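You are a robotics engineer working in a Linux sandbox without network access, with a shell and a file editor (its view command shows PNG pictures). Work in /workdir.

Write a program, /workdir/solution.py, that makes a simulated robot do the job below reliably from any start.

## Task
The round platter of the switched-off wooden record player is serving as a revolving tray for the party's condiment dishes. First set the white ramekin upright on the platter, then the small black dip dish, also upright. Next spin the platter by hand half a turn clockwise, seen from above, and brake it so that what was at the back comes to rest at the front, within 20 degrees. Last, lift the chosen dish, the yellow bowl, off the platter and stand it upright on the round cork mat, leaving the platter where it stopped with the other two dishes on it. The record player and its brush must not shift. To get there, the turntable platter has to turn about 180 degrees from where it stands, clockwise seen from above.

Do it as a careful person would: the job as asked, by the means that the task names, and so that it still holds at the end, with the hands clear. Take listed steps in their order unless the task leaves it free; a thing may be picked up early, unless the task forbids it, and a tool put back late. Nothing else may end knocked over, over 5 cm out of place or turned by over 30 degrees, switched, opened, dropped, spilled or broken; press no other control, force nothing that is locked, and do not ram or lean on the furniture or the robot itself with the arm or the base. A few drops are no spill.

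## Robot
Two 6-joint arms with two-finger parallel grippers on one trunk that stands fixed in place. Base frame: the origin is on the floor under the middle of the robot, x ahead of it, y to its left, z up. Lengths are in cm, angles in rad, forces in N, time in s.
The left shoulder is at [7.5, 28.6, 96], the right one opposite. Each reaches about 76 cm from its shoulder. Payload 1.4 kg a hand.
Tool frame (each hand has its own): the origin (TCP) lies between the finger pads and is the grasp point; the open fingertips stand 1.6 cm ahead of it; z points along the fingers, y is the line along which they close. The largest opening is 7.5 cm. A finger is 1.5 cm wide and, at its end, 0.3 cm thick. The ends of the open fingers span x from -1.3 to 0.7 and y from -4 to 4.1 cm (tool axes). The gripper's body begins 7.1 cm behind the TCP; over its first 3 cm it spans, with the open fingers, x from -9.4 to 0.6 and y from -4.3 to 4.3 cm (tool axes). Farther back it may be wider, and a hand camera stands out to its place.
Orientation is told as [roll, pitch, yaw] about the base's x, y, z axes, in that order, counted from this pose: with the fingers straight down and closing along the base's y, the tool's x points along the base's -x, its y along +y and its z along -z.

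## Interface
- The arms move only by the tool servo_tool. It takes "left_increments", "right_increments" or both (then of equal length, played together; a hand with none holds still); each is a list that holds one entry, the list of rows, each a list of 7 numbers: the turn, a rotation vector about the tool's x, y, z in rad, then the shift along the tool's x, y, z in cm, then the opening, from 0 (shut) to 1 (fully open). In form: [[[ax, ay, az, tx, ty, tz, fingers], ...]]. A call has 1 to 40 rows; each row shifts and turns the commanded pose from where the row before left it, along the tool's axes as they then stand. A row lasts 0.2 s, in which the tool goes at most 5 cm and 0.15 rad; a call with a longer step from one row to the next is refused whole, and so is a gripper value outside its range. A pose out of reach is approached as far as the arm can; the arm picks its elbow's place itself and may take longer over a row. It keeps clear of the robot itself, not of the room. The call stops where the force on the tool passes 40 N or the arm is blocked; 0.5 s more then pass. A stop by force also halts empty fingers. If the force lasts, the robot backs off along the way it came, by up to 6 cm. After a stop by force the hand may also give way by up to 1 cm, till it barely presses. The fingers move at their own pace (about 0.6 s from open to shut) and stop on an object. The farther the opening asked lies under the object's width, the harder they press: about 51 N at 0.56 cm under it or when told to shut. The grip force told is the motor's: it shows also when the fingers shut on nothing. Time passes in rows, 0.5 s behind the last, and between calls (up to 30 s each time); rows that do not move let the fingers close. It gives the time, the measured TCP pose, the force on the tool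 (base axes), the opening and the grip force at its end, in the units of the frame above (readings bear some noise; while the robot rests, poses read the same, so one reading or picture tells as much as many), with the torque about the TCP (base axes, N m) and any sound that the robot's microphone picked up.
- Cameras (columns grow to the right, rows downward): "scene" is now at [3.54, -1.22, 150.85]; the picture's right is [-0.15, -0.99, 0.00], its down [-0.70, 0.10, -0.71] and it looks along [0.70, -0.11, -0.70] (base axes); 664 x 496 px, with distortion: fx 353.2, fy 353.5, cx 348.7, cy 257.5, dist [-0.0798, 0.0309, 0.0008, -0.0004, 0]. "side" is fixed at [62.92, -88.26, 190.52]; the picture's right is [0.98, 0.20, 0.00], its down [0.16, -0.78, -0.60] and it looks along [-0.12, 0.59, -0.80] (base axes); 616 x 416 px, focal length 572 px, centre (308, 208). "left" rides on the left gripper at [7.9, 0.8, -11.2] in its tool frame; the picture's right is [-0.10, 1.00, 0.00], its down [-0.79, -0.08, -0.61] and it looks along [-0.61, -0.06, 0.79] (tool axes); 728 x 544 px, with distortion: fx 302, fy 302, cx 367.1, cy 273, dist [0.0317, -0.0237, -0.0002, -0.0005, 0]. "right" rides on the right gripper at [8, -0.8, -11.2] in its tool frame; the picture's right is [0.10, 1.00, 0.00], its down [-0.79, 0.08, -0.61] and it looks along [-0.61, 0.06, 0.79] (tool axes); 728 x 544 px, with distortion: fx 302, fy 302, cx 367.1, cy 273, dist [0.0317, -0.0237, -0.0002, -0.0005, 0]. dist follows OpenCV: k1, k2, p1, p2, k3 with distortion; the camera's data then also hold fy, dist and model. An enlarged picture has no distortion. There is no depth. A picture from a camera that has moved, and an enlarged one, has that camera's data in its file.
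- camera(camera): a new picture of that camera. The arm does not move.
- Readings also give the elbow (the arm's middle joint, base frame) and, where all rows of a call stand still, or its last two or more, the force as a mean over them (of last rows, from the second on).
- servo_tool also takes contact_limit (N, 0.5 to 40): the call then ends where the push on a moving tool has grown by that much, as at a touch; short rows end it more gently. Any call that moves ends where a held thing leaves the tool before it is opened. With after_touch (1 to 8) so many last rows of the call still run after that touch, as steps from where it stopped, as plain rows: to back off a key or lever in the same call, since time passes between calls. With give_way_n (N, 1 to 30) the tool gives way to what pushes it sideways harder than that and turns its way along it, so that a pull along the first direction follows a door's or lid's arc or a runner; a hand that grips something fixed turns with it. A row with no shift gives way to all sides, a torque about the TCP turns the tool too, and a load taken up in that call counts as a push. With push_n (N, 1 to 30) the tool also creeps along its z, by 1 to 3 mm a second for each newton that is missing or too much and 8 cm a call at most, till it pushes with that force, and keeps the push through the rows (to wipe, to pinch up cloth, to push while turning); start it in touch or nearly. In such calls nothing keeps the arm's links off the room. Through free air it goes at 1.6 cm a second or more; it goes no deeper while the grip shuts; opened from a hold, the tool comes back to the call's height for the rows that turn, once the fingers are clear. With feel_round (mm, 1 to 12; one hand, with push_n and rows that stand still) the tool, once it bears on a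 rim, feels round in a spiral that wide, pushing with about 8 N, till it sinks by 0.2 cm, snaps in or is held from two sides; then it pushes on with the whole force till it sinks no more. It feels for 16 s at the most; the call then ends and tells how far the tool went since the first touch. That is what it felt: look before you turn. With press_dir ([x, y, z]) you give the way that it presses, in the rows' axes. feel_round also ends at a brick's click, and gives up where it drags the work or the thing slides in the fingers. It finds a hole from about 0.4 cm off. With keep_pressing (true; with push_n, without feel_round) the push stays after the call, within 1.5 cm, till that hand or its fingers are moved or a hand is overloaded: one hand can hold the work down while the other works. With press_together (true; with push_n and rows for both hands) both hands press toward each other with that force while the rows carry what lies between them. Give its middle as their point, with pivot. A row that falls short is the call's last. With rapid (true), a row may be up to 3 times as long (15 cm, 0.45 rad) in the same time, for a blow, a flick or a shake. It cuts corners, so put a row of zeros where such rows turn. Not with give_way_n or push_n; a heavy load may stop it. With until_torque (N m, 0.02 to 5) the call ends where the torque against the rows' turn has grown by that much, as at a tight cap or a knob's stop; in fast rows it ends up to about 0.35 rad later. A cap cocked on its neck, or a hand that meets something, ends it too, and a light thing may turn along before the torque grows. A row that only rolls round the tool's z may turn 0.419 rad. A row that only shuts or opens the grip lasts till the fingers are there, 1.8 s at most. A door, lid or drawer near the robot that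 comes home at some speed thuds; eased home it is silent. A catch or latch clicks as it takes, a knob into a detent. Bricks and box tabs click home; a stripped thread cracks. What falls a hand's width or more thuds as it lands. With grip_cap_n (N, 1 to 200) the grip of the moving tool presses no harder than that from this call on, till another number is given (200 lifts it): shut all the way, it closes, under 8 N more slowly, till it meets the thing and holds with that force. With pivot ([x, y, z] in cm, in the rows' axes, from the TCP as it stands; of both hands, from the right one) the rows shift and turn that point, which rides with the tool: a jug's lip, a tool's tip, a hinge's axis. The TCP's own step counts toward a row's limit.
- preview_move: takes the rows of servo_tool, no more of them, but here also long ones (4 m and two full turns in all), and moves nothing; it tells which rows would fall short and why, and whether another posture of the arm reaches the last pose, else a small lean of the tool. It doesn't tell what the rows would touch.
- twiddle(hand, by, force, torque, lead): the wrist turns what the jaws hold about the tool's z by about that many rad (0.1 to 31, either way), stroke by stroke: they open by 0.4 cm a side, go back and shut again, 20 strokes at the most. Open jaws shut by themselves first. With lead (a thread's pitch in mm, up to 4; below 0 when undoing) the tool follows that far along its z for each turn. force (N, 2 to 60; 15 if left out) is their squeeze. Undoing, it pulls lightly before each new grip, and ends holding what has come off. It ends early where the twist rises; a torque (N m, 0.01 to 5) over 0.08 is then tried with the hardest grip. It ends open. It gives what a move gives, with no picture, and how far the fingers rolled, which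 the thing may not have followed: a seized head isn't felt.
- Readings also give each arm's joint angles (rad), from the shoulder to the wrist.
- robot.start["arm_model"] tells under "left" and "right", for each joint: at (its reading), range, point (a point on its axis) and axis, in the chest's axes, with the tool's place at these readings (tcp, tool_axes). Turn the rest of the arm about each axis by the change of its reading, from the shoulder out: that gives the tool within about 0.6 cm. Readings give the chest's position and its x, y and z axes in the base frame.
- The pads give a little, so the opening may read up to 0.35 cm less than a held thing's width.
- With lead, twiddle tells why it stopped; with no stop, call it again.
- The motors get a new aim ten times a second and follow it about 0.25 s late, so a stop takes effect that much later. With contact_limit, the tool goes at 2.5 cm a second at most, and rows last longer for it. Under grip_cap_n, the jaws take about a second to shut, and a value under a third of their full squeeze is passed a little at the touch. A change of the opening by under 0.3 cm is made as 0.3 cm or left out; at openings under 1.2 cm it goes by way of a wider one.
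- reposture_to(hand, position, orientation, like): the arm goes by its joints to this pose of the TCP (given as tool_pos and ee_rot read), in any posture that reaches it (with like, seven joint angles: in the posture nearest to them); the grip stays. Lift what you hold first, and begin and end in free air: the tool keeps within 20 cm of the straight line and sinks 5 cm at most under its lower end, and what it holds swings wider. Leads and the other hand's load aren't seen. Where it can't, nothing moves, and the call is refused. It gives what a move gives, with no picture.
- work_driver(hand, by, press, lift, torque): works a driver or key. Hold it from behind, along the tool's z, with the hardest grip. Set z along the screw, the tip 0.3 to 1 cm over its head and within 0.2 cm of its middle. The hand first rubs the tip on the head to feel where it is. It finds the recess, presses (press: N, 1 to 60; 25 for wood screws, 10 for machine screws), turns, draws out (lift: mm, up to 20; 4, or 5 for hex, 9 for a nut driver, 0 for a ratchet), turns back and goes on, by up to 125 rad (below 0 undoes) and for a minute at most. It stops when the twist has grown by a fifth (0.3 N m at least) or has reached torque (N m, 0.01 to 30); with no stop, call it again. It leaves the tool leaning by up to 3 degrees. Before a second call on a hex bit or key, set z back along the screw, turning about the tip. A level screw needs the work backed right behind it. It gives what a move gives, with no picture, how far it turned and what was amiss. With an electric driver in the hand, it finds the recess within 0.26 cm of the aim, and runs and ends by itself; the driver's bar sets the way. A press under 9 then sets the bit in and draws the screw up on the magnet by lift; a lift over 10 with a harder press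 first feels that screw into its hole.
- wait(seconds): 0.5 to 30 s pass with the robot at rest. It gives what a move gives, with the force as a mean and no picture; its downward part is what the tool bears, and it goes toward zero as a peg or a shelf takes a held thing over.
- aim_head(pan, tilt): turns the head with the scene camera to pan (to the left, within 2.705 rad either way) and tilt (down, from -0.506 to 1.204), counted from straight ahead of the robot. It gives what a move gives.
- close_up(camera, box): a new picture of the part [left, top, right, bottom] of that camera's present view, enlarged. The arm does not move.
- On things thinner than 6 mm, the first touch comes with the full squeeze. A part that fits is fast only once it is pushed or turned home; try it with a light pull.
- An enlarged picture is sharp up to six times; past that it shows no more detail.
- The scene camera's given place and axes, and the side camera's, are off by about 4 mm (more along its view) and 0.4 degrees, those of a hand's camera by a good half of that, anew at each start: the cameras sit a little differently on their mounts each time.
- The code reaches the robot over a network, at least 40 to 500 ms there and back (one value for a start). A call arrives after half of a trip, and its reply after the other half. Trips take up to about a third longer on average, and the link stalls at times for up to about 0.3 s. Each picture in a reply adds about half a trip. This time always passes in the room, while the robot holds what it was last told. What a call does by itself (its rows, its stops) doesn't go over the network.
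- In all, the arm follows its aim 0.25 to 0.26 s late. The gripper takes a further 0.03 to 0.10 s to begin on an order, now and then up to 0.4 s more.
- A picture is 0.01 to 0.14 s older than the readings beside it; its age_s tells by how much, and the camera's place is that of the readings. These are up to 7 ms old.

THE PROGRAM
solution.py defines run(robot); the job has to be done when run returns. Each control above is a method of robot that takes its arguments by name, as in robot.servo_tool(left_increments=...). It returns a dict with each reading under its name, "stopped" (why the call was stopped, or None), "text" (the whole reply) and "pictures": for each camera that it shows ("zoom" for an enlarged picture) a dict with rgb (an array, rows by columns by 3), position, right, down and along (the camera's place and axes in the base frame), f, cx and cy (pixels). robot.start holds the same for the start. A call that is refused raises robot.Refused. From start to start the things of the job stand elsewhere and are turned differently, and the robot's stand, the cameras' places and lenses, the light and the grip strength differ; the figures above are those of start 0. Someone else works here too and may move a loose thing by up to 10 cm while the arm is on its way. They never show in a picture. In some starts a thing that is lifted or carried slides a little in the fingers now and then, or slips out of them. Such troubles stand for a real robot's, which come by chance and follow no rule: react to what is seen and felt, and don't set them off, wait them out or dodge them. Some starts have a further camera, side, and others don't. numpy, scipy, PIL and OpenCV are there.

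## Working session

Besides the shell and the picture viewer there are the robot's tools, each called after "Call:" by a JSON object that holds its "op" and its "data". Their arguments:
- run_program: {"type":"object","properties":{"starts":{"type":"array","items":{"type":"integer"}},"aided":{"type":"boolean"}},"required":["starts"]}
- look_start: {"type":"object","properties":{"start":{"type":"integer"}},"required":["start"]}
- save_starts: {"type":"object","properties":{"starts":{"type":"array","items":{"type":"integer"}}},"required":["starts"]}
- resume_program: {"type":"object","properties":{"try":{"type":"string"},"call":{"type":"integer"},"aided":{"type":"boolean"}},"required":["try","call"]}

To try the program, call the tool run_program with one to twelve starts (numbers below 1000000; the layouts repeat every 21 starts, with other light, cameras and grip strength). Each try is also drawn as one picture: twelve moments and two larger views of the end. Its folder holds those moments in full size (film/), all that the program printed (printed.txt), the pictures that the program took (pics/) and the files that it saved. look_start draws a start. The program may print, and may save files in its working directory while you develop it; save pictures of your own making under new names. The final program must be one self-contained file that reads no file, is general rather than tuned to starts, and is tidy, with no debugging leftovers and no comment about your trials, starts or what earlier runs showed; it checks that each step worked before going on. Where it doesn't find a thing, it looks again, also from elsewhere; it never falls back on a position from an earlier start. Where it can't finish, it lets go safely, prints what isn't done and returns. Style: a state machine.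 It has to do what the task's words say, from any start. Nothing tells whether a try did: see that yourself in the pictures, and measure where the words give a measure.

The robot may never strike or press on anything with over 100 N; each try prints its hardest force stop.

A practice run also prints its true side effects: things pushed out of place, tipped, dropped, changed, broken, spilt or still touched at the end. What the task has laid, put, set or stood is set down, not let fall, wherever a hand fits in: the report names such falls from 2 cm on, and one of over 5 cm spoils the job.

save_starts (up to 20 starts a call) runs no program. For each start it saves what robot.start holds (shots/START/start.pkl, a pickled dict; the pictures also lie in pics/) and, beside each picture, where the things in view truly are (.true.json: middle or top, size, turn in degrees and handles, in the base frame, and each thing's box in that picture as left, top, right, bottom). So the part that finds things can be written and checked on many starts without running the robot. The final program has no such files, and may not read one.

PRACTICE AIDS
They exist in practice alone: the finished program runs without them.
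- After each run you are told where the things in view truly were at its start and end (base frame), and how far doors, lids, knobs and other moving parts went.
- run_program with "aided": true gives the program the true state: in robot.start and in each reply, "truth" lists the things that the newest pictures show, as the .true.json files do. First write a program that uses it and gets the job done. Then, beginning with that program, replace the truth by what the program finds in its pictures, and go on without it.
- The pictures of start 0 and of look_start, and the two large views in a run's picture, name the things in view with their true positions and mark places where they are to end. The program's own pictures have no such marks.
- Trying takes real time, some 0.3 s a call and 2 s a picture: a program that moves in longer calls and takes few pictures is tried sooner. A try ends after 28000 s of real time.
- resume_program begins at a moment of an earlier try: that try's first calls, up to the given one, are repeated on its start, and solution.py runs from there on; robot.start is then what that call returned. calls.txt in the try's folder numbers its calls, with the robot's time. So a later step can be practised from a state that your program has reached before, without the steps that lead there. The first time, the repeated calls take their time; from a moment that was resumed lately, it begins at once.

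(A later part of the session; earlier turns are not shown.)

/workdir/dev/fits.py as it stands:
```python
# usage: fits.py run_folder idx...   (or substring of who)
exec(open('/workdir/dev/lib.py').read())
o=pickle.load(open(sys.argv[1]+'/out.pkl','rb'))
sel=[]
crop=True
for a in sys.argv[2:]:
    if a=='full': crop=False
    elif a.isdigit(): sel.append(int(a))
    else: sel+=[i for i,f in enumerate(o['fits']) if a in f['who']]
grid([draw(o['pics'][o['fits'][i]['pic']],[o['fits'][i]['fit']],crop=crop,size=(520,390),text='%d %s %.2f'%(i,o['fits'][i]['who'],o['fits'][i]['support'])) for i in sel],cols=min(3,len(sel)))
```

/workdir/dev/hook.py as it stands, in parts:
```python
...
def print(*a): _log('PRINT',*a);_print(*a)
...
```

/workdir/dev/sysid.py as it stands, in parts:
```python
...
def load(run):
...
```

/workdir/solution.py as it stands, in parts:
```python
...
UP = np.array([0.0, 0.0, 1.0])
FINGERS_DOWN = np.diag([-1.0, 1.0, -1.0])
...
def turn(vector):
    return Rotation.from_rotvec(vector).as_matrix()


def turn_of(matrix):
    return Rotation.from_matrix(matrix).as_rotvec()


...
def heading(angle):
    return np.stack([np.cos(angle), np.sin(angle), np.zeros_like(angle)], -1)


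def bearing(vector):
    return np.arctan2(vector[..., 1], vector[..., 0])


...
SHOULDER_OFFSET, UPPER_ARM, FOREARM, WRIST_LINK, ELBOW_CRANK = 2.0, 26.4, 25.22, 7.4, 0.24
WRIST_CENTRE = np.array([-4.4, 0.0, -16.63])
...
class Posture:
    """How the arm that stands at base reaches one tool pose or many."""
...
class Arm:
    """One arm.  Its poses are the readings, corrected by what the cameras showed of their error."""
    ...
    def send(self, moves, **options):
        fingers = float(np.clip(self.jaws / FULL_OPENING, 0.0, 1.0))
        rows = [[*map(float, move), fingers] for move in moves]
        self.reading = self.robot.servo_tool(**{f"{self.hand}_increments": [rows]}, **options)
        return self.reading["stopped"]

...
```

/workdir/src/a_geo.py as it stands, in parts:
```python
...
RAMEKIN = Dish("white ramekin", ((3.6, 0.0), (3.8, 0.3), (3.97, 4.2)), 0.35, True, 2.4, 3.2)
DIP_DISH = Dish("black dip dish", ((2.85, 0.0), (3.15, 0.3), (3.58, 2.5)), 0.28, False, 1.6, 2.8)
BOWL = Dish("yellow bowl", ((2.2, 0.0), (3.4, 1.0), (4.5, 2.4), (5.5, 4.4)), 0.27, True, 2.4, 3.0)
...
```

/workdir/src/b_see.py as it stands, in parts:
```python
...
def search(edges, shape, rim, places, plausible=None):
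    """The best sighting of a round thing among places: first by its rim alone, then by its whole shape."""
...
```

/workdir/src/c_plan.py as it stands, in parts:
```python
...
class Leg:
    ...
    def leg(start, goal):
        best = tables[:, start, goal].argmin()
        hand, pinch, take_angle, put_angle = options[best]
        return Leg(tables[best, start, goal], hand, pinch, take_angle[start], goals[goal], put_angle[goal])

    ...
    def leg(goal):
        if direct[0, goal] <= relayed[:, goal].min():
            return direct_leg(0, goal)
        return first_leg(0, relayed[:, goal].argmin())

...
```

View /tmp/s.png

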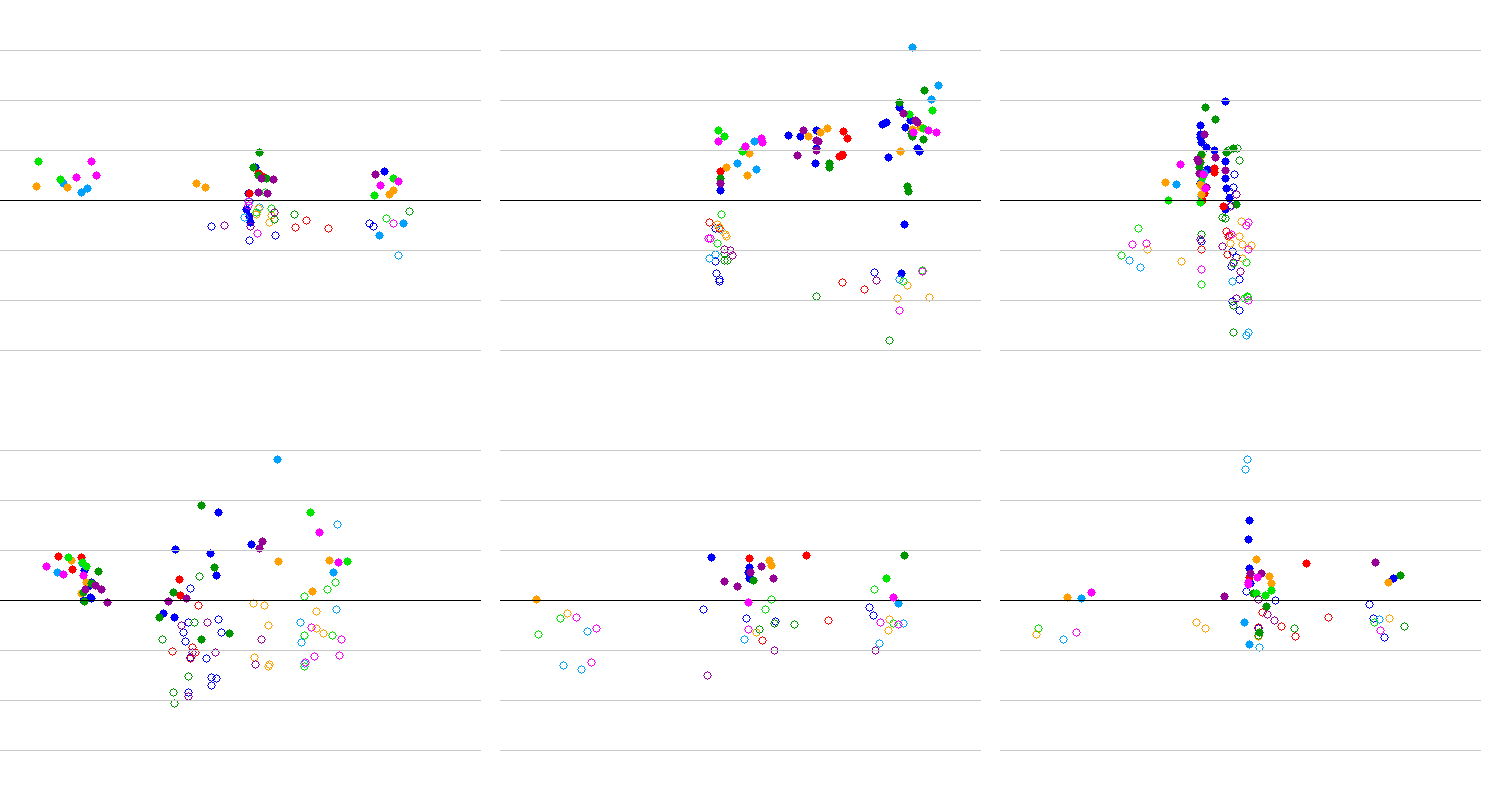

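```bash
cd /workdir && cp -r src /tmp/src_v1 && cat > dev/x3.py <<'EOF'


def fkp(base, angles):
    yaw, raised, bend, pitch, swing, roll = angles
    ahead = heading(yaw); across = np.cross(UP, ahead)
    def pointing(a): return np.sin(a)*ahead + np.cos(a)*UP
    link = pointing(raised+bend+ELBOW_CRANK+pitch)
    wrist = base + SHOULDER_OFFSET*ahead + UPPER_ARM*pointing(raised) + FOREARM*pointing(raised+bend) + WRIST_LINK*link
    z = np.cos(swing)*link + np.sin(swing)*across
    s = np.cross(across, link); o = np.cross(z, s)
    axes = np.stack([np.cos(roll)*s - np.sin(roll)*o, np.sin(roll)*s + np.cos(roll)*o, z], -1)
    return wrist - axes@WRIST_CENTRE, axes
def ang(base,p,R):
    P=Posture(base,p,R);w=p+R@WRIST_CENTRE
    return np.r_[bearing(w-base),P.lifting_joints,P.swing,P.roll]
def run(robot):
    np.set_printoptions(precision=1,suppress=True,linewidth=200,sign=' ')
    arm=Arm(robot,'right');L=[]
    cmd=[ang(arm.base,*arm.read_pose)]
    def go(q,n=1,tag=''):
        Q=np.linspace(cmd[0],q,n+1);P=[fkp(arm.base,x) for x in Q]
        arm.send([np.r_[turn_of(a[1].T@b[1]),a[1].T@(b[0]-a[0])] for a,b in zip(P,P[1:])]);cmd[0]=q
        m=ang(arm.base,*arm.read_pose);j=np.array(arm.reading['right_joint angles'])[[0,1,3,4,5,6]]
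        L.append('%s t%.1f cmd %s got %s J %s F %s T %s'%(tag,arm.reading['time_s'],np.rint(1e3*(q-q0)[1:4]).astype(int),1e3*(m-q0)[1:4],np.rint(1e3*j[1:4]).astype(int),arm.force,arm.reading['right_ft_torque']))
    q0=ang(arm.base,np.array([68,-30,92.]),turn([0,-0.9,0])@FINGERS_DOWN)
    go(q0,16,'go');go(q0,1,'hold');go(q0,1,'hold')
    for j in (1,2,3):
        for v in [6,12,18,24,30,36,24,12,6,0,-6,-12,-18,-24,-30,0]:
            q=q0.copy();q[j]+=v/1e3;go(q,1,'j%d'%j)
    for dz in (-4,0,-4,0):
        q=ang(arm.base,np.array([68,-30,92.+dz]),turn([0,-0.9,0])@FINGERS_DOWN);go(q,6,'z');go(q,1,'hold');go(q,1,'hold')
    for dx in (-4,0,-4,0):
        q=ang(arm.base,np.array([68+dx,-30,92.]),turn([0,-0.9,0])@FINGERS_DOWN);go(q,6,'x');go(q,1,'hold');go(q,1,'hold')
    open('log.txt','w').write('\n'.join(L)+'\n')
EOF
cat src/*.py dev/x3.py > solution.py
```

```text
(no output)
```

Call:
{"op": "run_program", "data": {"starts": [9], "aided": true}}

```text
start 9: the program ran to its end; ended at 71 s after 75 calls; force stops 0; side effects: none; picture: runs/011_start9/film.png
truly, at the start (base frame, cm): ramekin middle [50.7, -13.2, 76.1], turned -175.0 degrees; turntable mat top [63.0, 19.5, 81.8], turned 90.0 degrees; dip dish middle [49.7, -26.1, 75.2], turned 115.0 degrees; turntable platter middle [63.0, 19.5, 81.0], turned to -0.0 degrees (shut 0.0, open 360.0); olive bowl middle [70.5, 17.0, 84.0], turned 90.0 degrees; cork record rest middle [71.6, -23.4, 74.6], turned -32.0 degrees; record brush middle [57.4, 43.8, 76.1], turned 20.0 degrees; record player middle [63.0, 15.0, 78.4], turned -90.0 degrees; record speed dial middle [50.5, -1.5, 80.9], turned to 0.0 degrees (shut 0.0, open 120.0); cue lever middle [67.3, -4.5, 83.9], turned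 to 59.9 degrees (shut 0.0, open 60.0); tone arm middle [69.3, -0.5, 84.5], turned to 0.0 degrees (shut 0.0, open 28.0)
truly, at the end (base frame, cm): ramekin middle [50.7, -13.2, 76.1], turned -175.0 degrees; turntable mat top [63.0, 19.5, 81.8], turned 90.0 degrees; dip dish middle [49.7, -26.1, 75.2], turned 115.0 degrees; turntable platter middle [63.0, 19.5, 81.0], turned to -0.0 degrees (shut 0.0, open 360.0); olive bowl middle [70.5, 17.0, 84.0], turned 90.0 degrees; cork record rest middle [71.6, -23.4, 74.6], turned -32.0 degrees; record brush middle [57.4, 43.8, 76.1], turned 20.0 degrees; record player middle [63.0, 15.0, 78.4], turned -90.0 degrees; cue lever middle [67.3, -4.5, 83.9], turned to 59.9 degrees (shut 0.0, open 60.0); record player plug middle [88.8, -10.0, 82.5], turned -90.0 degrees; record speed dial middle [50.5, -1.5, 80.9], turned to 0.0 degrees (shut 0.0, open 120.0); tone arm middle [69.3, -0.5, 84.5], turned to 0.0 degrees (shut 0.0, open 28.0); sideboard top drawer middle [61.0, -37.0, 63.1], slid to 0.0 (shut 0.0, open 28.8); arm lift middle [74.5, -0.5, 83.0], slid to 0.8 (shut 0.0, open 0.8); diffuser cover middle [69.0, -62.0, 85.3], turned -90.0 degrees; record player cord middle [84.6, -4.0, 75.2]
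truly, parts that move: turntable platter turns from 0 (shut) to 360 (open) degrees: -0 at the start, -0 to -0 on the way, -0 at the end; record speed dial turns from 0 (shut) to 120 (open) degrees: 0 at the start, 0 to 0 on the way, 0 at the end; cue lever turns from 0 (shut) to 60 (open) degrees: 59.9 at the start, 59.9 to 59.9 on the way, 59.9 at the end; tone arm turns from 0 (shut) to 28 (open) degrees: 0 at the start, 0 to 0 on the way, 0 at the end; sideboard top drawer slides from 0 (shut) to 288 (open) mm: 0 at the start, 0 to 0 on the way, 0 at the end; arm lift slides from 0 (shut) to 8 (open) mm: 8 at the start, 8 to 8 on the way, 8 at the end; diffuser key slides from 0 (shut) to 3 (open) mm: -0 at the start, -0 to -0 on the way, -0 at the end
```

```bash
cd /workdir && cat runs/011_start9/log.txt | sed 's/  */ /g'
```

```text
go t3.9 cmd [ 0 0 0] got [-9.3 1.4 14.9] J [ 794 1166 288] F [-3.9 0.2 0. ] T [0.04, 0.12, -0.04]
hold t4.7 cmd [ 0 0 0] got [-9.2 2.7 9.6] J [ 794 1166 286] F [-5.1 0.7 0.9] T [0.0, 0.06, -0.01]
hold t5.5 cmd [ 0 0 0] got [-9.2 2.7 9.6] J [ 794 1166 286] F [-4.9 0.5 0.2] T [0.02, 0.05, 0.03]
j1 t6.2 cmd [ 6 0 0] got [-6.7 -0.2 4.9] J [ 796 1166 278] F [-3. 0.4 2.2] T [0.0, 0.15, 0.0]
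j1 t7.0 cmd [ 12 0 0] got [-1.2 6.7 -2.5] J [ 801 1171 272] F [-8.4 0.6 0.4] T [0.01, -0.01, -0.01]
j1 t7.9 cmd [ 18 0 0] got [ 2.9 4.1 3. ] J [ 806 1169 276] F [ 2.5 0.2 1.4] T [-0.04, 0.05, 0.01]
j1 t8.7 cmd [ 24 0 0] got [ 4.6 7.7 -8.4] J [ 808 1169 269] F [ 0.6 1.2 2.7] T [0.0, 0.05, -0.01]
j1 t9.5 cmd [ 30 0 0] got [ 19.9 0.2 3.9] J [ 822 1168 276] F [ 0.2 0.1 -0.8] T [-0.01, 0.0, -0.02]
j1 t10.3 cmd [ 36 0 0] got [19.2 3.8 -3.1] J [ 822 1169 271] F [ 3.6 -0.6 2.5] T [0.03, 0.08, -0.02]
j1 t11.1 cmd [ 24 0 0] got [19.1 5.5 -5.6] J [ 822 1171 267] F [ 2.2 0.7 1. ] T [-0.02, 0.02, -0.03]
j1 t12.0 cmd [ 12 0 0] got [18.1 9.8 -5.9] J [ 822 1173 269] F [-3.8 0.7 -0.9] T [0.03, -0.06, 0.0]
j1 t12.8 cmd [ 6 0 0] got [ 18.8 6.5 0.7] J [ 822 1171 274] F [-7.8 -0.5 -2.5] T [0.01, -0.11, 0.0]
j1 t13.6 cmd [ 0 0 0] got [15.5 6. -1.5] J [ 819 1171 272] F [ 4.5 0.4 -1.1] T [0.01, 0.01, -0.01]
j1 t14.4 cmd [-6 0 0] got [ 14.7 6.3 1.1] J [ 819 1169 276] F [ 4.8 0.5 -2.9] T [0.02, -0.04, -0.02]
j1 t15.2 cmd [-12 0 0] got [ 0.7 9.9 -3.6] J [ 805 1176 267] F [ 1.3 0.9 -1.2] T [-0.04, -0.04, -0.01]
j1 t16.0 cmd [-18 0 0] got [-3.5 11. -4.5] J [ 801 1175 271] F [ 7. 0.1 -0.6] T [0.02, 0.06, 0.0]
j1 t16.7 cmd [-24 0 0] got [-4.1 6.5 0.6] J [ 798 1173 272] F [-0.3 -0.4 -2.8] T [0.02, -0.11, 0.0]
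j1 t17.5 cmd [-30 0 0] got [-11.7 5.1 0.5] J [ 792 1169 274] F [10. -0.2 -1.2] T [0.02, 0.1, -0.02]
j1 t18.4 cmd [ 0 0 0] got [-7.5 2.8 4.7] J [ 794 1171 276] F [-10.4 0. -2. ] T [-0.04, -0.14, -0.01]
j2 t19.2 cmd [ 0 6 0] got [-10.6 7.6 -1. ] J [ 792 1171 274] F [ 6.1 1.1 1.7] T [-0.03, 0.13, 0.0]
j2 t20.1 cmd [ 0 12 0] got [-8.8 21.6 -2.7] J [ 794 1187 271] F [-11.1 0. -1.4] T [0.0, -0.12, 0.01]
j2 t20.9 cmd [ 0 18 0] got [-8.5 20.2 -1.7] J [ 794 1187 269] F [-4.3 0.5 -0.3] T [0.02, -0.05, -0.01]
j2 t21.6 cmd [ 0 24 0] got [-9.1 27.6 -1.5] J [ 794 1192 272] F [-7.3 -0.5 -0.5] T [-0.07, -0.04, 0.01]
j2 t22.4 cmd [ 0 30 0] got [-12.8 40.7 -9.9] J [ 792 1201 267] F [ 6.4 0.6 1.6] T [-0.03, 0.12, -0.06]
j2 t23.2 cmd [ 0 36 0] got [-10.4 41.7 -4.3] J [ 794 1204 272] F [-4.5 0.5 0. ] T [-0.01, -0.08, -0.03]
j2 t24.0 cmd [ 0 24 0] got [-10.8 35.4 -0.6] J [ 792 1201 272] F [ 1.5 0.7 0.4] T [-0.01, 0.07, -0.03]
j2 t24.8 cmd [ 0 12 0] got [-8.9 18.2 5.8] J [ 794 1183 279] F [-7.2 0.9 -1.2] T [0.04, -0.02, -0.03]
j2 t25.6 cmd [ 0 6 0] got [-11.2 22.2 -3. ] J [ 794 1183 272] F [-3.9 0.5 -0.6] T [0.01, 0.03, 0.01]
j2 t26.4 cmd [ 0 0 0] got [-9.3 13. 0.3] J [ 794 1178 274] F [-3.1 -0.4 0.1] T [-0.04, 0.02, -0.03]
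j2 t27.1 cmd [ 0 -6 0] got [-9.7 3.9 3.8] J [ 794 1169 276] F [ 0.4 -0.2 -0.5] T [0.02, 0.02, 0.02]
j2 t27.9 cmd [ 0 -12 0] got [-10.1 4.3 1.8] J [ 794 1168 276] F [-5.4 0.4 -1.2] T [-0.03, 0.0, 0.0]
j2 t28.7 cmd [ 0 -18 0] got [-10.4 -12.1 4.5] J [ 794 1152 278] F [ 3.3 0.6 0.7] T [-0.01, 0.09, 0.03]
j2 t29.5 cmd [ 0 -24 0] got [ -9.8 -15.7 -2.5] J [ 794 1148 271] F [ 3.1 0.4 1.8] T [-0.03, 0.08, 0.0]
j2 t30.3 cmd [ 0 -30 0] got [ -9.8 -21.7 3.5] J [ 794 1141 278] F [-7.2 -0.2 -1.7] T [0.0, -0.02, -0.01]
j2 t31.1 cmd [ 0 0 0] got [-8.9 -2.4 0.3] J [ 794 1164 272] F [ 2.6 -0.1 1.9] T [0.03, 0.09, 0.0]
j3 t31.9 cmd [ 0 0 6] got [-7.9 -4.5 5.3] J [ 794 1164 278] F [ 1. 0.3 1.2] T [0.02, -0.02, 0.0]
j3 t32.7 cmd [ 0 0 12] got [-8.6 10.8 2.9] J [ 794 1176 276] F [-6.4 0.2 -0.3] T [0.01, -0.08, -0.03]
j3 t33.5 cmd [ 0 0 18] got [-9.3 11.1 3.2] J [ 794 1176 276] F [-1.3 0.9 -0.4] T [0.0, -0.08, -0.02]
j3 t34.3 cmd [ 0 0 24] got [-9. 10.6 13.4] J [ 794 1176 286] F [-3.8 -0.2 -0.8] T [-0.04, -0.06, 0.03]
j3 t35.1 cmd [ 0 0 30] got [-10.2 3.9 30.3] J [ 794 1168 304] F [ 3.1 -0.2 0.9] T [-0.01, 0.04, -0.03]
j3 t35.9 cmd [ 0 0 36] got [-10. 4.7 29.3] J [ 794 1168 304] F [ 0.4 0.1 1.6] T [-0.03, 0.02, 0.0]
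j3 t36.7 cmd [ 0 0 24] got [-9.9 4.6 27.3] J [ 794 1168 302] F [-4.6 0.2 0.2] T [0.0, -0.03, -0.04]
j3 t37.4 cmd [ 0 0 12] got [-8.6 3.6 18. ] J [ 794 1168 293] F [-3.5 0.8 -0.3] T [-0.03, -0.02, -0.02]
j3 t38.2 cmd [ 0 0 6] got [-8.9 2.6 12.3] J [ 794 1168 286] F [-3.2 1. 0.1] T [0.02, 0.05, 0.0]
j3 t39.0 cmd [ 0 0 0] got [-7.1 -2.3 12.4] J [ 796 1162 286] F [-6.9 0.5 -0.2] T [-0.01, -0.01, -0.03]
j3 t39.8 cmd [ 0 0 -6] got [-7.5 -0.8 0.4] J [ 796 1164 274] F [-1.5 0.2 0.8] T [-0.01, 0.04, 0.01]
j3 t40.6 cmd [ 0 0 -12] got [-7. -2.7 -1.4] J [ 796 1162 274] F [-0.7 0.3 0.2] T [-0.02, 0.1, 0.02]
j3 t41.5 cmd [ 0 0 -18] got [ -6.8 0.1 -16.3] J [ 796 1164 258] F [-5.7 0.2 -1. ] T [-0.01, -0.02, 0.01]
j3 t42.2 cmd [ 0 0 -24] got [ -6.1 -2.7 -14.2] J [ 796 1166 257] F [-0.3 0.9 0. ] T [-0.04, 0.06, -0.02]
j3 t43.0 cmd [ 0 0 -30] got [ -6.9 1. -29.1] J [ 796 1166 244] F [ 3. 0.7 1. ] T [0.0, 0.09, -0.03]
j3 t43.8 cmd [ 0 0 0] got [ -8. 1.9 -13.9] J [ 796 1168 260] F [ 1.2 0.5 0.3] T [0.03, -0.08, 0.11]
z t45.6 cmd [ 41 90 -131] got [ 22. 93.6 -129.6] J [ 826 1258 145] F [-0.3 -0.1 2.1] T [0.02, 0.09, 0.03]
hold t46.4 cmd [ 41 90 -131] got [ 22. 93.6 -129.6] J [ 826 1258 145] F [-0.2 0.3 2.3] T [-0.01, 0.08, 0.05]
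hold t47.2 cmd [ 41 90 -131] got [ 22. 93.6 -129.6] J [ 826 1258 145] F [-0.1 -0.5 1.5] T [0.0, 0.07, 0.04]
z t49.0 cmd [ 0 0 0] got [18.4 9.2 -3.6] J [ 822 1175 271] F [-4.7 1.3 -2.3] T [0.0, -0.04, -0.01]
hold t49.7 cmd [ 0 0 0] got [18.3 8.7 -2.9] J [ 822 1175 269] F [-0.4 -0.5 -2.8] T [0.0, -0.02, -0.04]
hold t50.5 cmd [ 0 0 0] got [18.3 8.7 -2.9] J [ 822 1175 269] F [ 0.1 0.8 -3.1] T [-0.01, -0.04, 0.01]
z t52.5 cmd [ 41 90 -131] got [ 22.6 88. -121.6] J [ 827 1251 152] F [-6.8 -0.3 0.7] T [-0.02, -0.01, -0.01]
hold t53.3 cmd [ 41 90 -131] got [ 24.4 87.1 -120.5] J [ 827 1253 152] F [-1.9 0.7 1. ] T [0.0, 0.07, 0.01]
hold t54.1 cmd [ 41 90 -131] got [ 24.4 87.1 -120.5] J [ 827 1253 152] F [-1.9 0.3 1.2] T [0.0, 0.06, 0.0]
z t55.9 cmd [ 0 0 0] got [17.3 14.4 -7.7] J [ 820 1178 267] F [ 1.2 -0.4 -3.1] T [0.04, -0.06, -0.01]
hold t56.6 cmd [ 0 0 0] got [17.5 14.9 -8.4] J [ 822 1178 267] F [-0.2 -0.1 -2.5] T [-0.03, -0.03, 0.02]
hold t57.4 cmd [ 0 0 0] got [17.5 14.9 -8.4] J [ 822 1178 267] F [ 0.3 0.1 -3. ] T [-0.02, -0.11, -0.04]
x t59.2 cmd [-169 288 -119] got [-152.5 277.9 -105.4] J [ 649 1443 168] F [ 6.9 -0.1 0.4] T [-0.01, 0.1, -0.02]
hold t60.0 cmd [-169 288 -119] got [-152.3 278.3 -106.1] J [ 651 1443 168] F [ 5.8 0.1 -1.4] T [0.01, 0.07, 0.02]
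hold t60.8 cmd [-169 288 -119] got [-152.3 278.3 -106.1] J [ 651 1443 168] F [ 5.3 -0.2 0. ] T [0.03, 0.04, -0.04]
x t62.6 cmd [ 0 0 0] got [-16. 12.1 -7. ] J [ 787 1178 265] F [-7.2 0.4 -0.4] T [0.0, -0.03, 0.01]
hold t63.4 cmd [ 0 0 0] got [-16.6 12.6 -7. ] J [ 785 1178 265] F [-7.1 0.2 -0.6] T [0.0, -0.05, -0.01]
hold t64.1 cmd [ 0 0 0] got [-16.6 12.6 -7. ] J [ 785 1178 265] F [-6.2 0.9 -0.6] T [0.02, -0.03, -0.03]
x t65.9 cmd [-169 288 -119] got [-152.6 282.2 -107.5] J [ 651 1447 166] F [ 6.7 0.5 -1.2] T [0.01, 0.12, 0.0]
hold t66.7 cmd [-169 288 -119] got [-152.4 282.6 -108.2] J [ 651 1447 166] F [ 5.2 0.4 -0.8] T [0.01, 0.09, 0.0]
hold t67.5 cmd [-169 288 -119] got [-152.4 282.6 -108.2] J [ 651 1447 166] F [ 5.1 0.2 0. ] T [-0.04, 0.06, -0.02]
x t69.3 cmd [ 0 0 0] got [-16.2 11.5 -6.3] J [ 787 1178 265] F [-11.3 0.5 -0.9] T [-0.02, -0.09, 0.0]
hold t70.1 cmd [ 0 0 0] got [-17.7 15.1 -10.4] J [ 787 1178 265] F [-7.3 0.8 0. ] T [-0.01, -0.06, -0.04]
hold t70.8 cmd [ 0 0 0] got [-17.7 15.1 -10.4] J [ 787 1178 265] F [-7.7 0.5 -0.8] T [0.03, -0.1, 0.04]
```

```bash
cd /workdir && python3 dev/fits.py runs/010_start7 full 18 19 35 && ls src dev
```

```text
dev:
base.py
fits.py
hook.py
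lib.py
sheet.py
sysid.py
t_fit.py
t_plan.py
t_prof.py
v1.py
v2.py
v3.py
v4.py
x1.py
x2.py
x3.py

src:
a_geo.py
b_see.py
c_plan.py
d_arm.py
e_job.py
```

View /tmp/s.png

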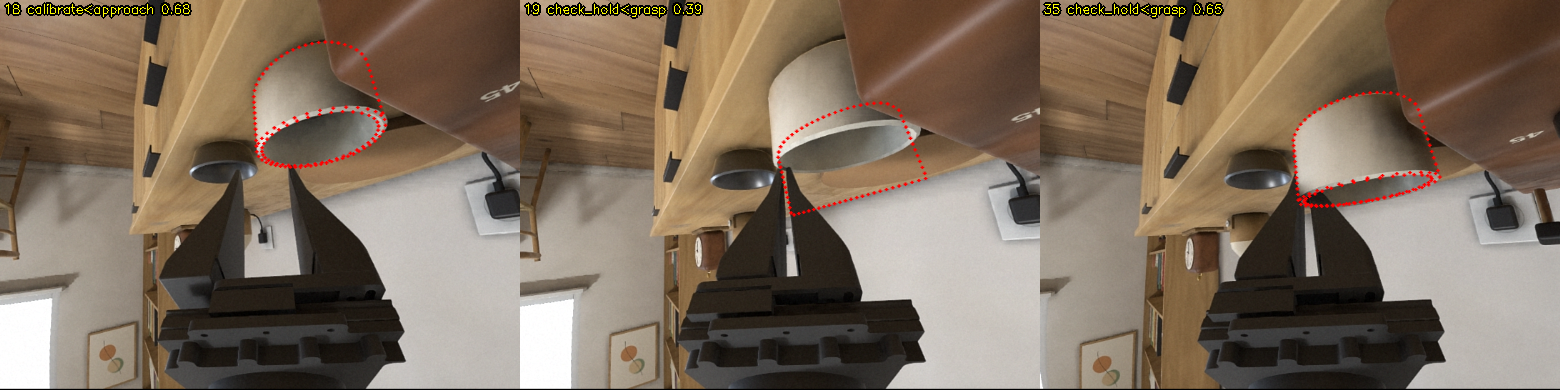

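```bash
cd /workdir && cat > dev/holds.py <<'EOF'
exec(open('/workdir/dev/lib.py').read())
import re
rows=[]
for run in sorted(sum((glob.glob('runs/%s_start*'%a) for a in sys.argv[1:]),[])):
    o=pickle.load(open(run+'/out.pkl','rb'));leg=None;L=open(run+'/log.txt').read().split('\n')
    for i,l in enumerate(L):
        m=re.search(r'LEG (\w+) .*(left|right) cost \S+ side (\S+) slant (\S+) take (\S+)',l)
        if m: leg=m.groups();first=True;shut=None
        m=re.search(r'rows \d+ \[(.*?)\] F .* open (\S+) (\S+)',l)
        if m:
            p=np.array(m.group(1).split(),float)
            if leg and shut is None and float(m.group(3))>30 and float(m.group(2))>0.1: shut=p-pp;op=float(m.group(2))
            pp=p
        m=re.search(r'fit#(\d+) \S*hold',l)
        if m and first:
            first=False
            f=o['fits'][int(m.group(1))];F=f['args'][4];d=F.T@(f['position']-f['args'][0]);r=np.degrees(turn_of(F.T@f['axes']))
            dish={'white':RAMEKIN,'black':DIP_DISH,'yellow':BOWL}[leg[0]];c,s=np.cos(dish.flare),np.sin(dish.flare)
            rows.append('%-6s %-5s side %2s slant %s %-12s sup %.2f out %5.2f along %5.2f up %5.2f | rot x %5.1f y %5.1f | open %.2f shutmove %s'%(*leg[:4],run[5:],f['support'],d@[c,0,-s],d[1],d@[s,0,c],r[0],r[1],op,F.T@shut))
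print('\n'.join(sorted(rows)))
EOF
python3 dev/holds.py 008 009 010
```

```text
black  left  side  1 slant 47 009_start5   sup 0.80 out  0.22 along -0.66 up  0.74 | rot x  -1.2 y  -3.0 | open 0.86 shutmove [-0.16  0.06 -0.02]
black  left  side  1 slant 53 009_start3   sup 0.81 out -0.04 along -0.15 up -0.07 | rot x  -0.5 y  -0.5 | open 0.73 shutmove [-0.03 -0.01  0.07]
black  left  side  1 slant 58 009_start1   sup 0.83 out -0.35 along -0.04 up -0.16 | rot x  -0.1 y  -1.3 | open 0.90 shutmove [-0.24  0.08  0.04]
black  right side -1 slant 47 009_start0   sup 0.83 out -0.15 along  0.50 up  0.02 | rot x  -2.1 y  -2.4 | open 0.40 shutmove [-0.    0.18  0.07]
black  right side -1 slant 47 010_start8   sup 0.84 out -0.01 along  0.76 up  0.01 | rot x  -0.5 y  -1.7 | open 0.32 shutmove [-0.11  0.14  0.11]
black  right side -1 slant 53 008_start4   sup 0.89 out  0.01 along  0.57 up -0.03 | rot x  -1.0 y  -1.6 | open 0.84 shutmove [-0.08  0.08  0.07]
black  right side -1 slant 53 009_start2   sup 0.79 out  0.09 along  0.18 up -0.20 | rot x  -0.8 y  -0.8 | open 0.76 shutmove [ 0.02 -0.03  0.14]
black  right side -1 slant 53 010_start10  sup 0.74 out -0.18 along  0.70 up -0.14 | rot x   0.4 y  -0.2 | open 0.82 shutmove [-0.1   0.13  0.09]
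black  right side -1 slant 53 010_start7   sup 0.83 out -0.23 along  0.75 up -0.16 | rot x  -0.9 y  -0.8 | open 0.58 shutmove [-0.09  0.11  0.07]
black  right side -1 slant 53 010_start9   sup 0.74 out  0.04 along  0.58 up -0.13 | rot x   1.1 y  -1.9 | open 0.36 shutmove [-0.08  0.12  0.08]
black  right side -1 slant 58 009_start6   sup 0.86 out -0.08 along  0.12 up -0.21 | rot x  -1.6 y  -1.7 | open 0.65 shutmove [ 0.01  0.1   0.07]
white  left  side -1 slant 32 009_start5   sup 0.66 out  0.04 along  0.53 up  0.34 | rot x  -1.8 y   1.8 | open 0.86 shutmove [-0.14 -0.06 -0.04]
white  left  side -1 slant 40 009_start1   sup 0.67 out  0.35 along  0.09 up  0.05 | rot x  -0.3 y  -0.4 | open 0.90 shutmove [-0.11  0.01  0.  ]
white  left  side -1 slant 40 009_start2   sup 0.60 out  0.35 along  0.26 up  0.08 | rot x  -1.6 y  -1.1 | open 0.88 shutmove [-0.14  0.07  0.03]
white  left  side -1 slant 40 009_start3   sup 0.68 out  0.20 along -0.19 up  0.10 | rot x  -1.9 y  -1.5 | open 0.80 shutmove [-0.09  0.1   0.03]
white  left  side -1 slant 40 010_start7   sup 0.39 out -0.62 along  0.27 up  0.91 | rot x  -6.9 y  -9.0 | open 0.82 shutmove [-0.03 -0.    0.  ]
white  left  side -1 slant 40 010_start7   sup 0.65 out  0.09 along -0.17 up  0.25 | rot x  -1.2 y  -1.5 | open 0.41 shutmove [ 0.02  0.01 -0.05]
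white  left  side -1 slant 40 010_start9   sup 0.65 out  0.29 along  0.13 up  0.56 | rot x  -0.4 y  -2.6 | open 0.74 shutmove [-0.07  0.03  0.17]
white  left  side -1 slant 47 010_start10  sup 0.86 out  0.19 along  0.41 up  0.01 | rot x   1.2 y  -0.5 | open 0.79 shutmove [-0.08  0.   -0.01]
white  left  side -1 slant 58 009_start6   sup 0.80 out  0.44 along -0.11 up  0.17 | rot x   2.8 y   0.1 | open 1.22 shutmove [-0.11  0.04  0.05]
white  right side -1 slant 58 009_start0   sup 0.87 out  0.01 along  0.19 up -1.75 | rot x   1.9 y  -0.1 | open 0.80 shutmove [-0.04  0.11  0.08]
white  right side -1 slant 58 010_start8   sup 0.76 out  0.28 along  0.55 up  0.02 | rot x   0.3 y  -1.4 | open 0.82 shutmove [-0.03 -0.01 -0.03]
white  right side -1 slant 63 008_start4   sup 0.87 out  0.39 along  0.03 up -0.25 | rot x  -1.4 y  -1.0 | open 1.18 shutmove [-0.04  0.01  0.01]
yellow left  side  1 slant 32 009_start1   sup 0.75 out -0.12 along -0.11 up  0.03 | rot x  -0.4 y  -2.7 | open 0.61 shutmove [-0.2  -0.17  0.18]
yellow left  side  1 slant 32 009_start5   sup 0.73 out  0.24 along -0.41 up  0.03 | rot x   2.6 y  -5.5 | open 0.30 shutmove [-0.34 -0.49  0.67]
yellow right side -1 slant 32 009_start1   sup 0.81 out -0.06 along  0.04 up  0.17 | rot x  -1.3 y  -3.6 | open 0.34 shutmove [-0.29  0.23  0.31]
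yellow right side -1 slant 40 009_start0   sup 0.86 out  0.02 along -0.11 up  0.06 | rot x  -1.6 y  -5.9 | open 0.60 shutmove [-0.46  0.32  0.49]
yellow right side -1 slant 40 009_start5   sup 0.74 out  0.37 along  0.10 up  0.05 | rot x  -5.4 y  -4.9 | open 0.37 shutmove [-0.56  0.53  0.69]
yellow right side -1 slant 40 010_start8   sup 0.87 out  0.15 along  0.02 up  0.27 | rot x  -4.2 y  -5.4 | open 0.61 shutmove [-0.4   0.4   0.39]
yellow right side -1 slant 53 008_start4   sup 0.87 out  0.13 along -0.07 up  0.03 | rot x   1.1 y  -3.1 | open 0.68 shutmove [-0.17  0.19  0.29]
yellow right side -1 slant 53 009_start2   sup 0.89 out  0.18 along -0.15 up  0.06 | rot x   1.2 y  -2.5 | open 0.64 shutmove [-0.2   0.1   0.35]
yellow right side -1 slant 53 009_start3   sup 0.93 out  0.33 along -0.27 up  0.64 | rot x   1.2 y  -4.0 | open 0.73 shutmove [-0.36  0.24  0.61]
yellow right side -1 slant 53 009_start6   sup 0.83 out -0.17 along -0.03 up -0.25 | rot x  -2.9 y  -3.1 | open 0.72 shutmove [-0.21  0.09  0.27]
yellow right side -1 slant 53 010_start10  sup 0.86 out  0.03 along -0.28 up  0.44 | rot x   1.5 y  -3.0 | open 0.66 shutmove [-0.34  0.25  0.62]
yellow right side -1 slant 53 010_start7   sup 0.87 out  0.07 along -0.09 up  0.56 | rot x   0.3 y  -3.4 | open 0.71 shutmove [-0.37  0.22  0.52]
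yellow right side -1 slant 53 010_start9   sup 0.89 out  0.24 along -0.11 up  0.30 | rot x   1.0 y  -3.2 | open 0.65 shutmove [-0.35  0.15  0.44]
```

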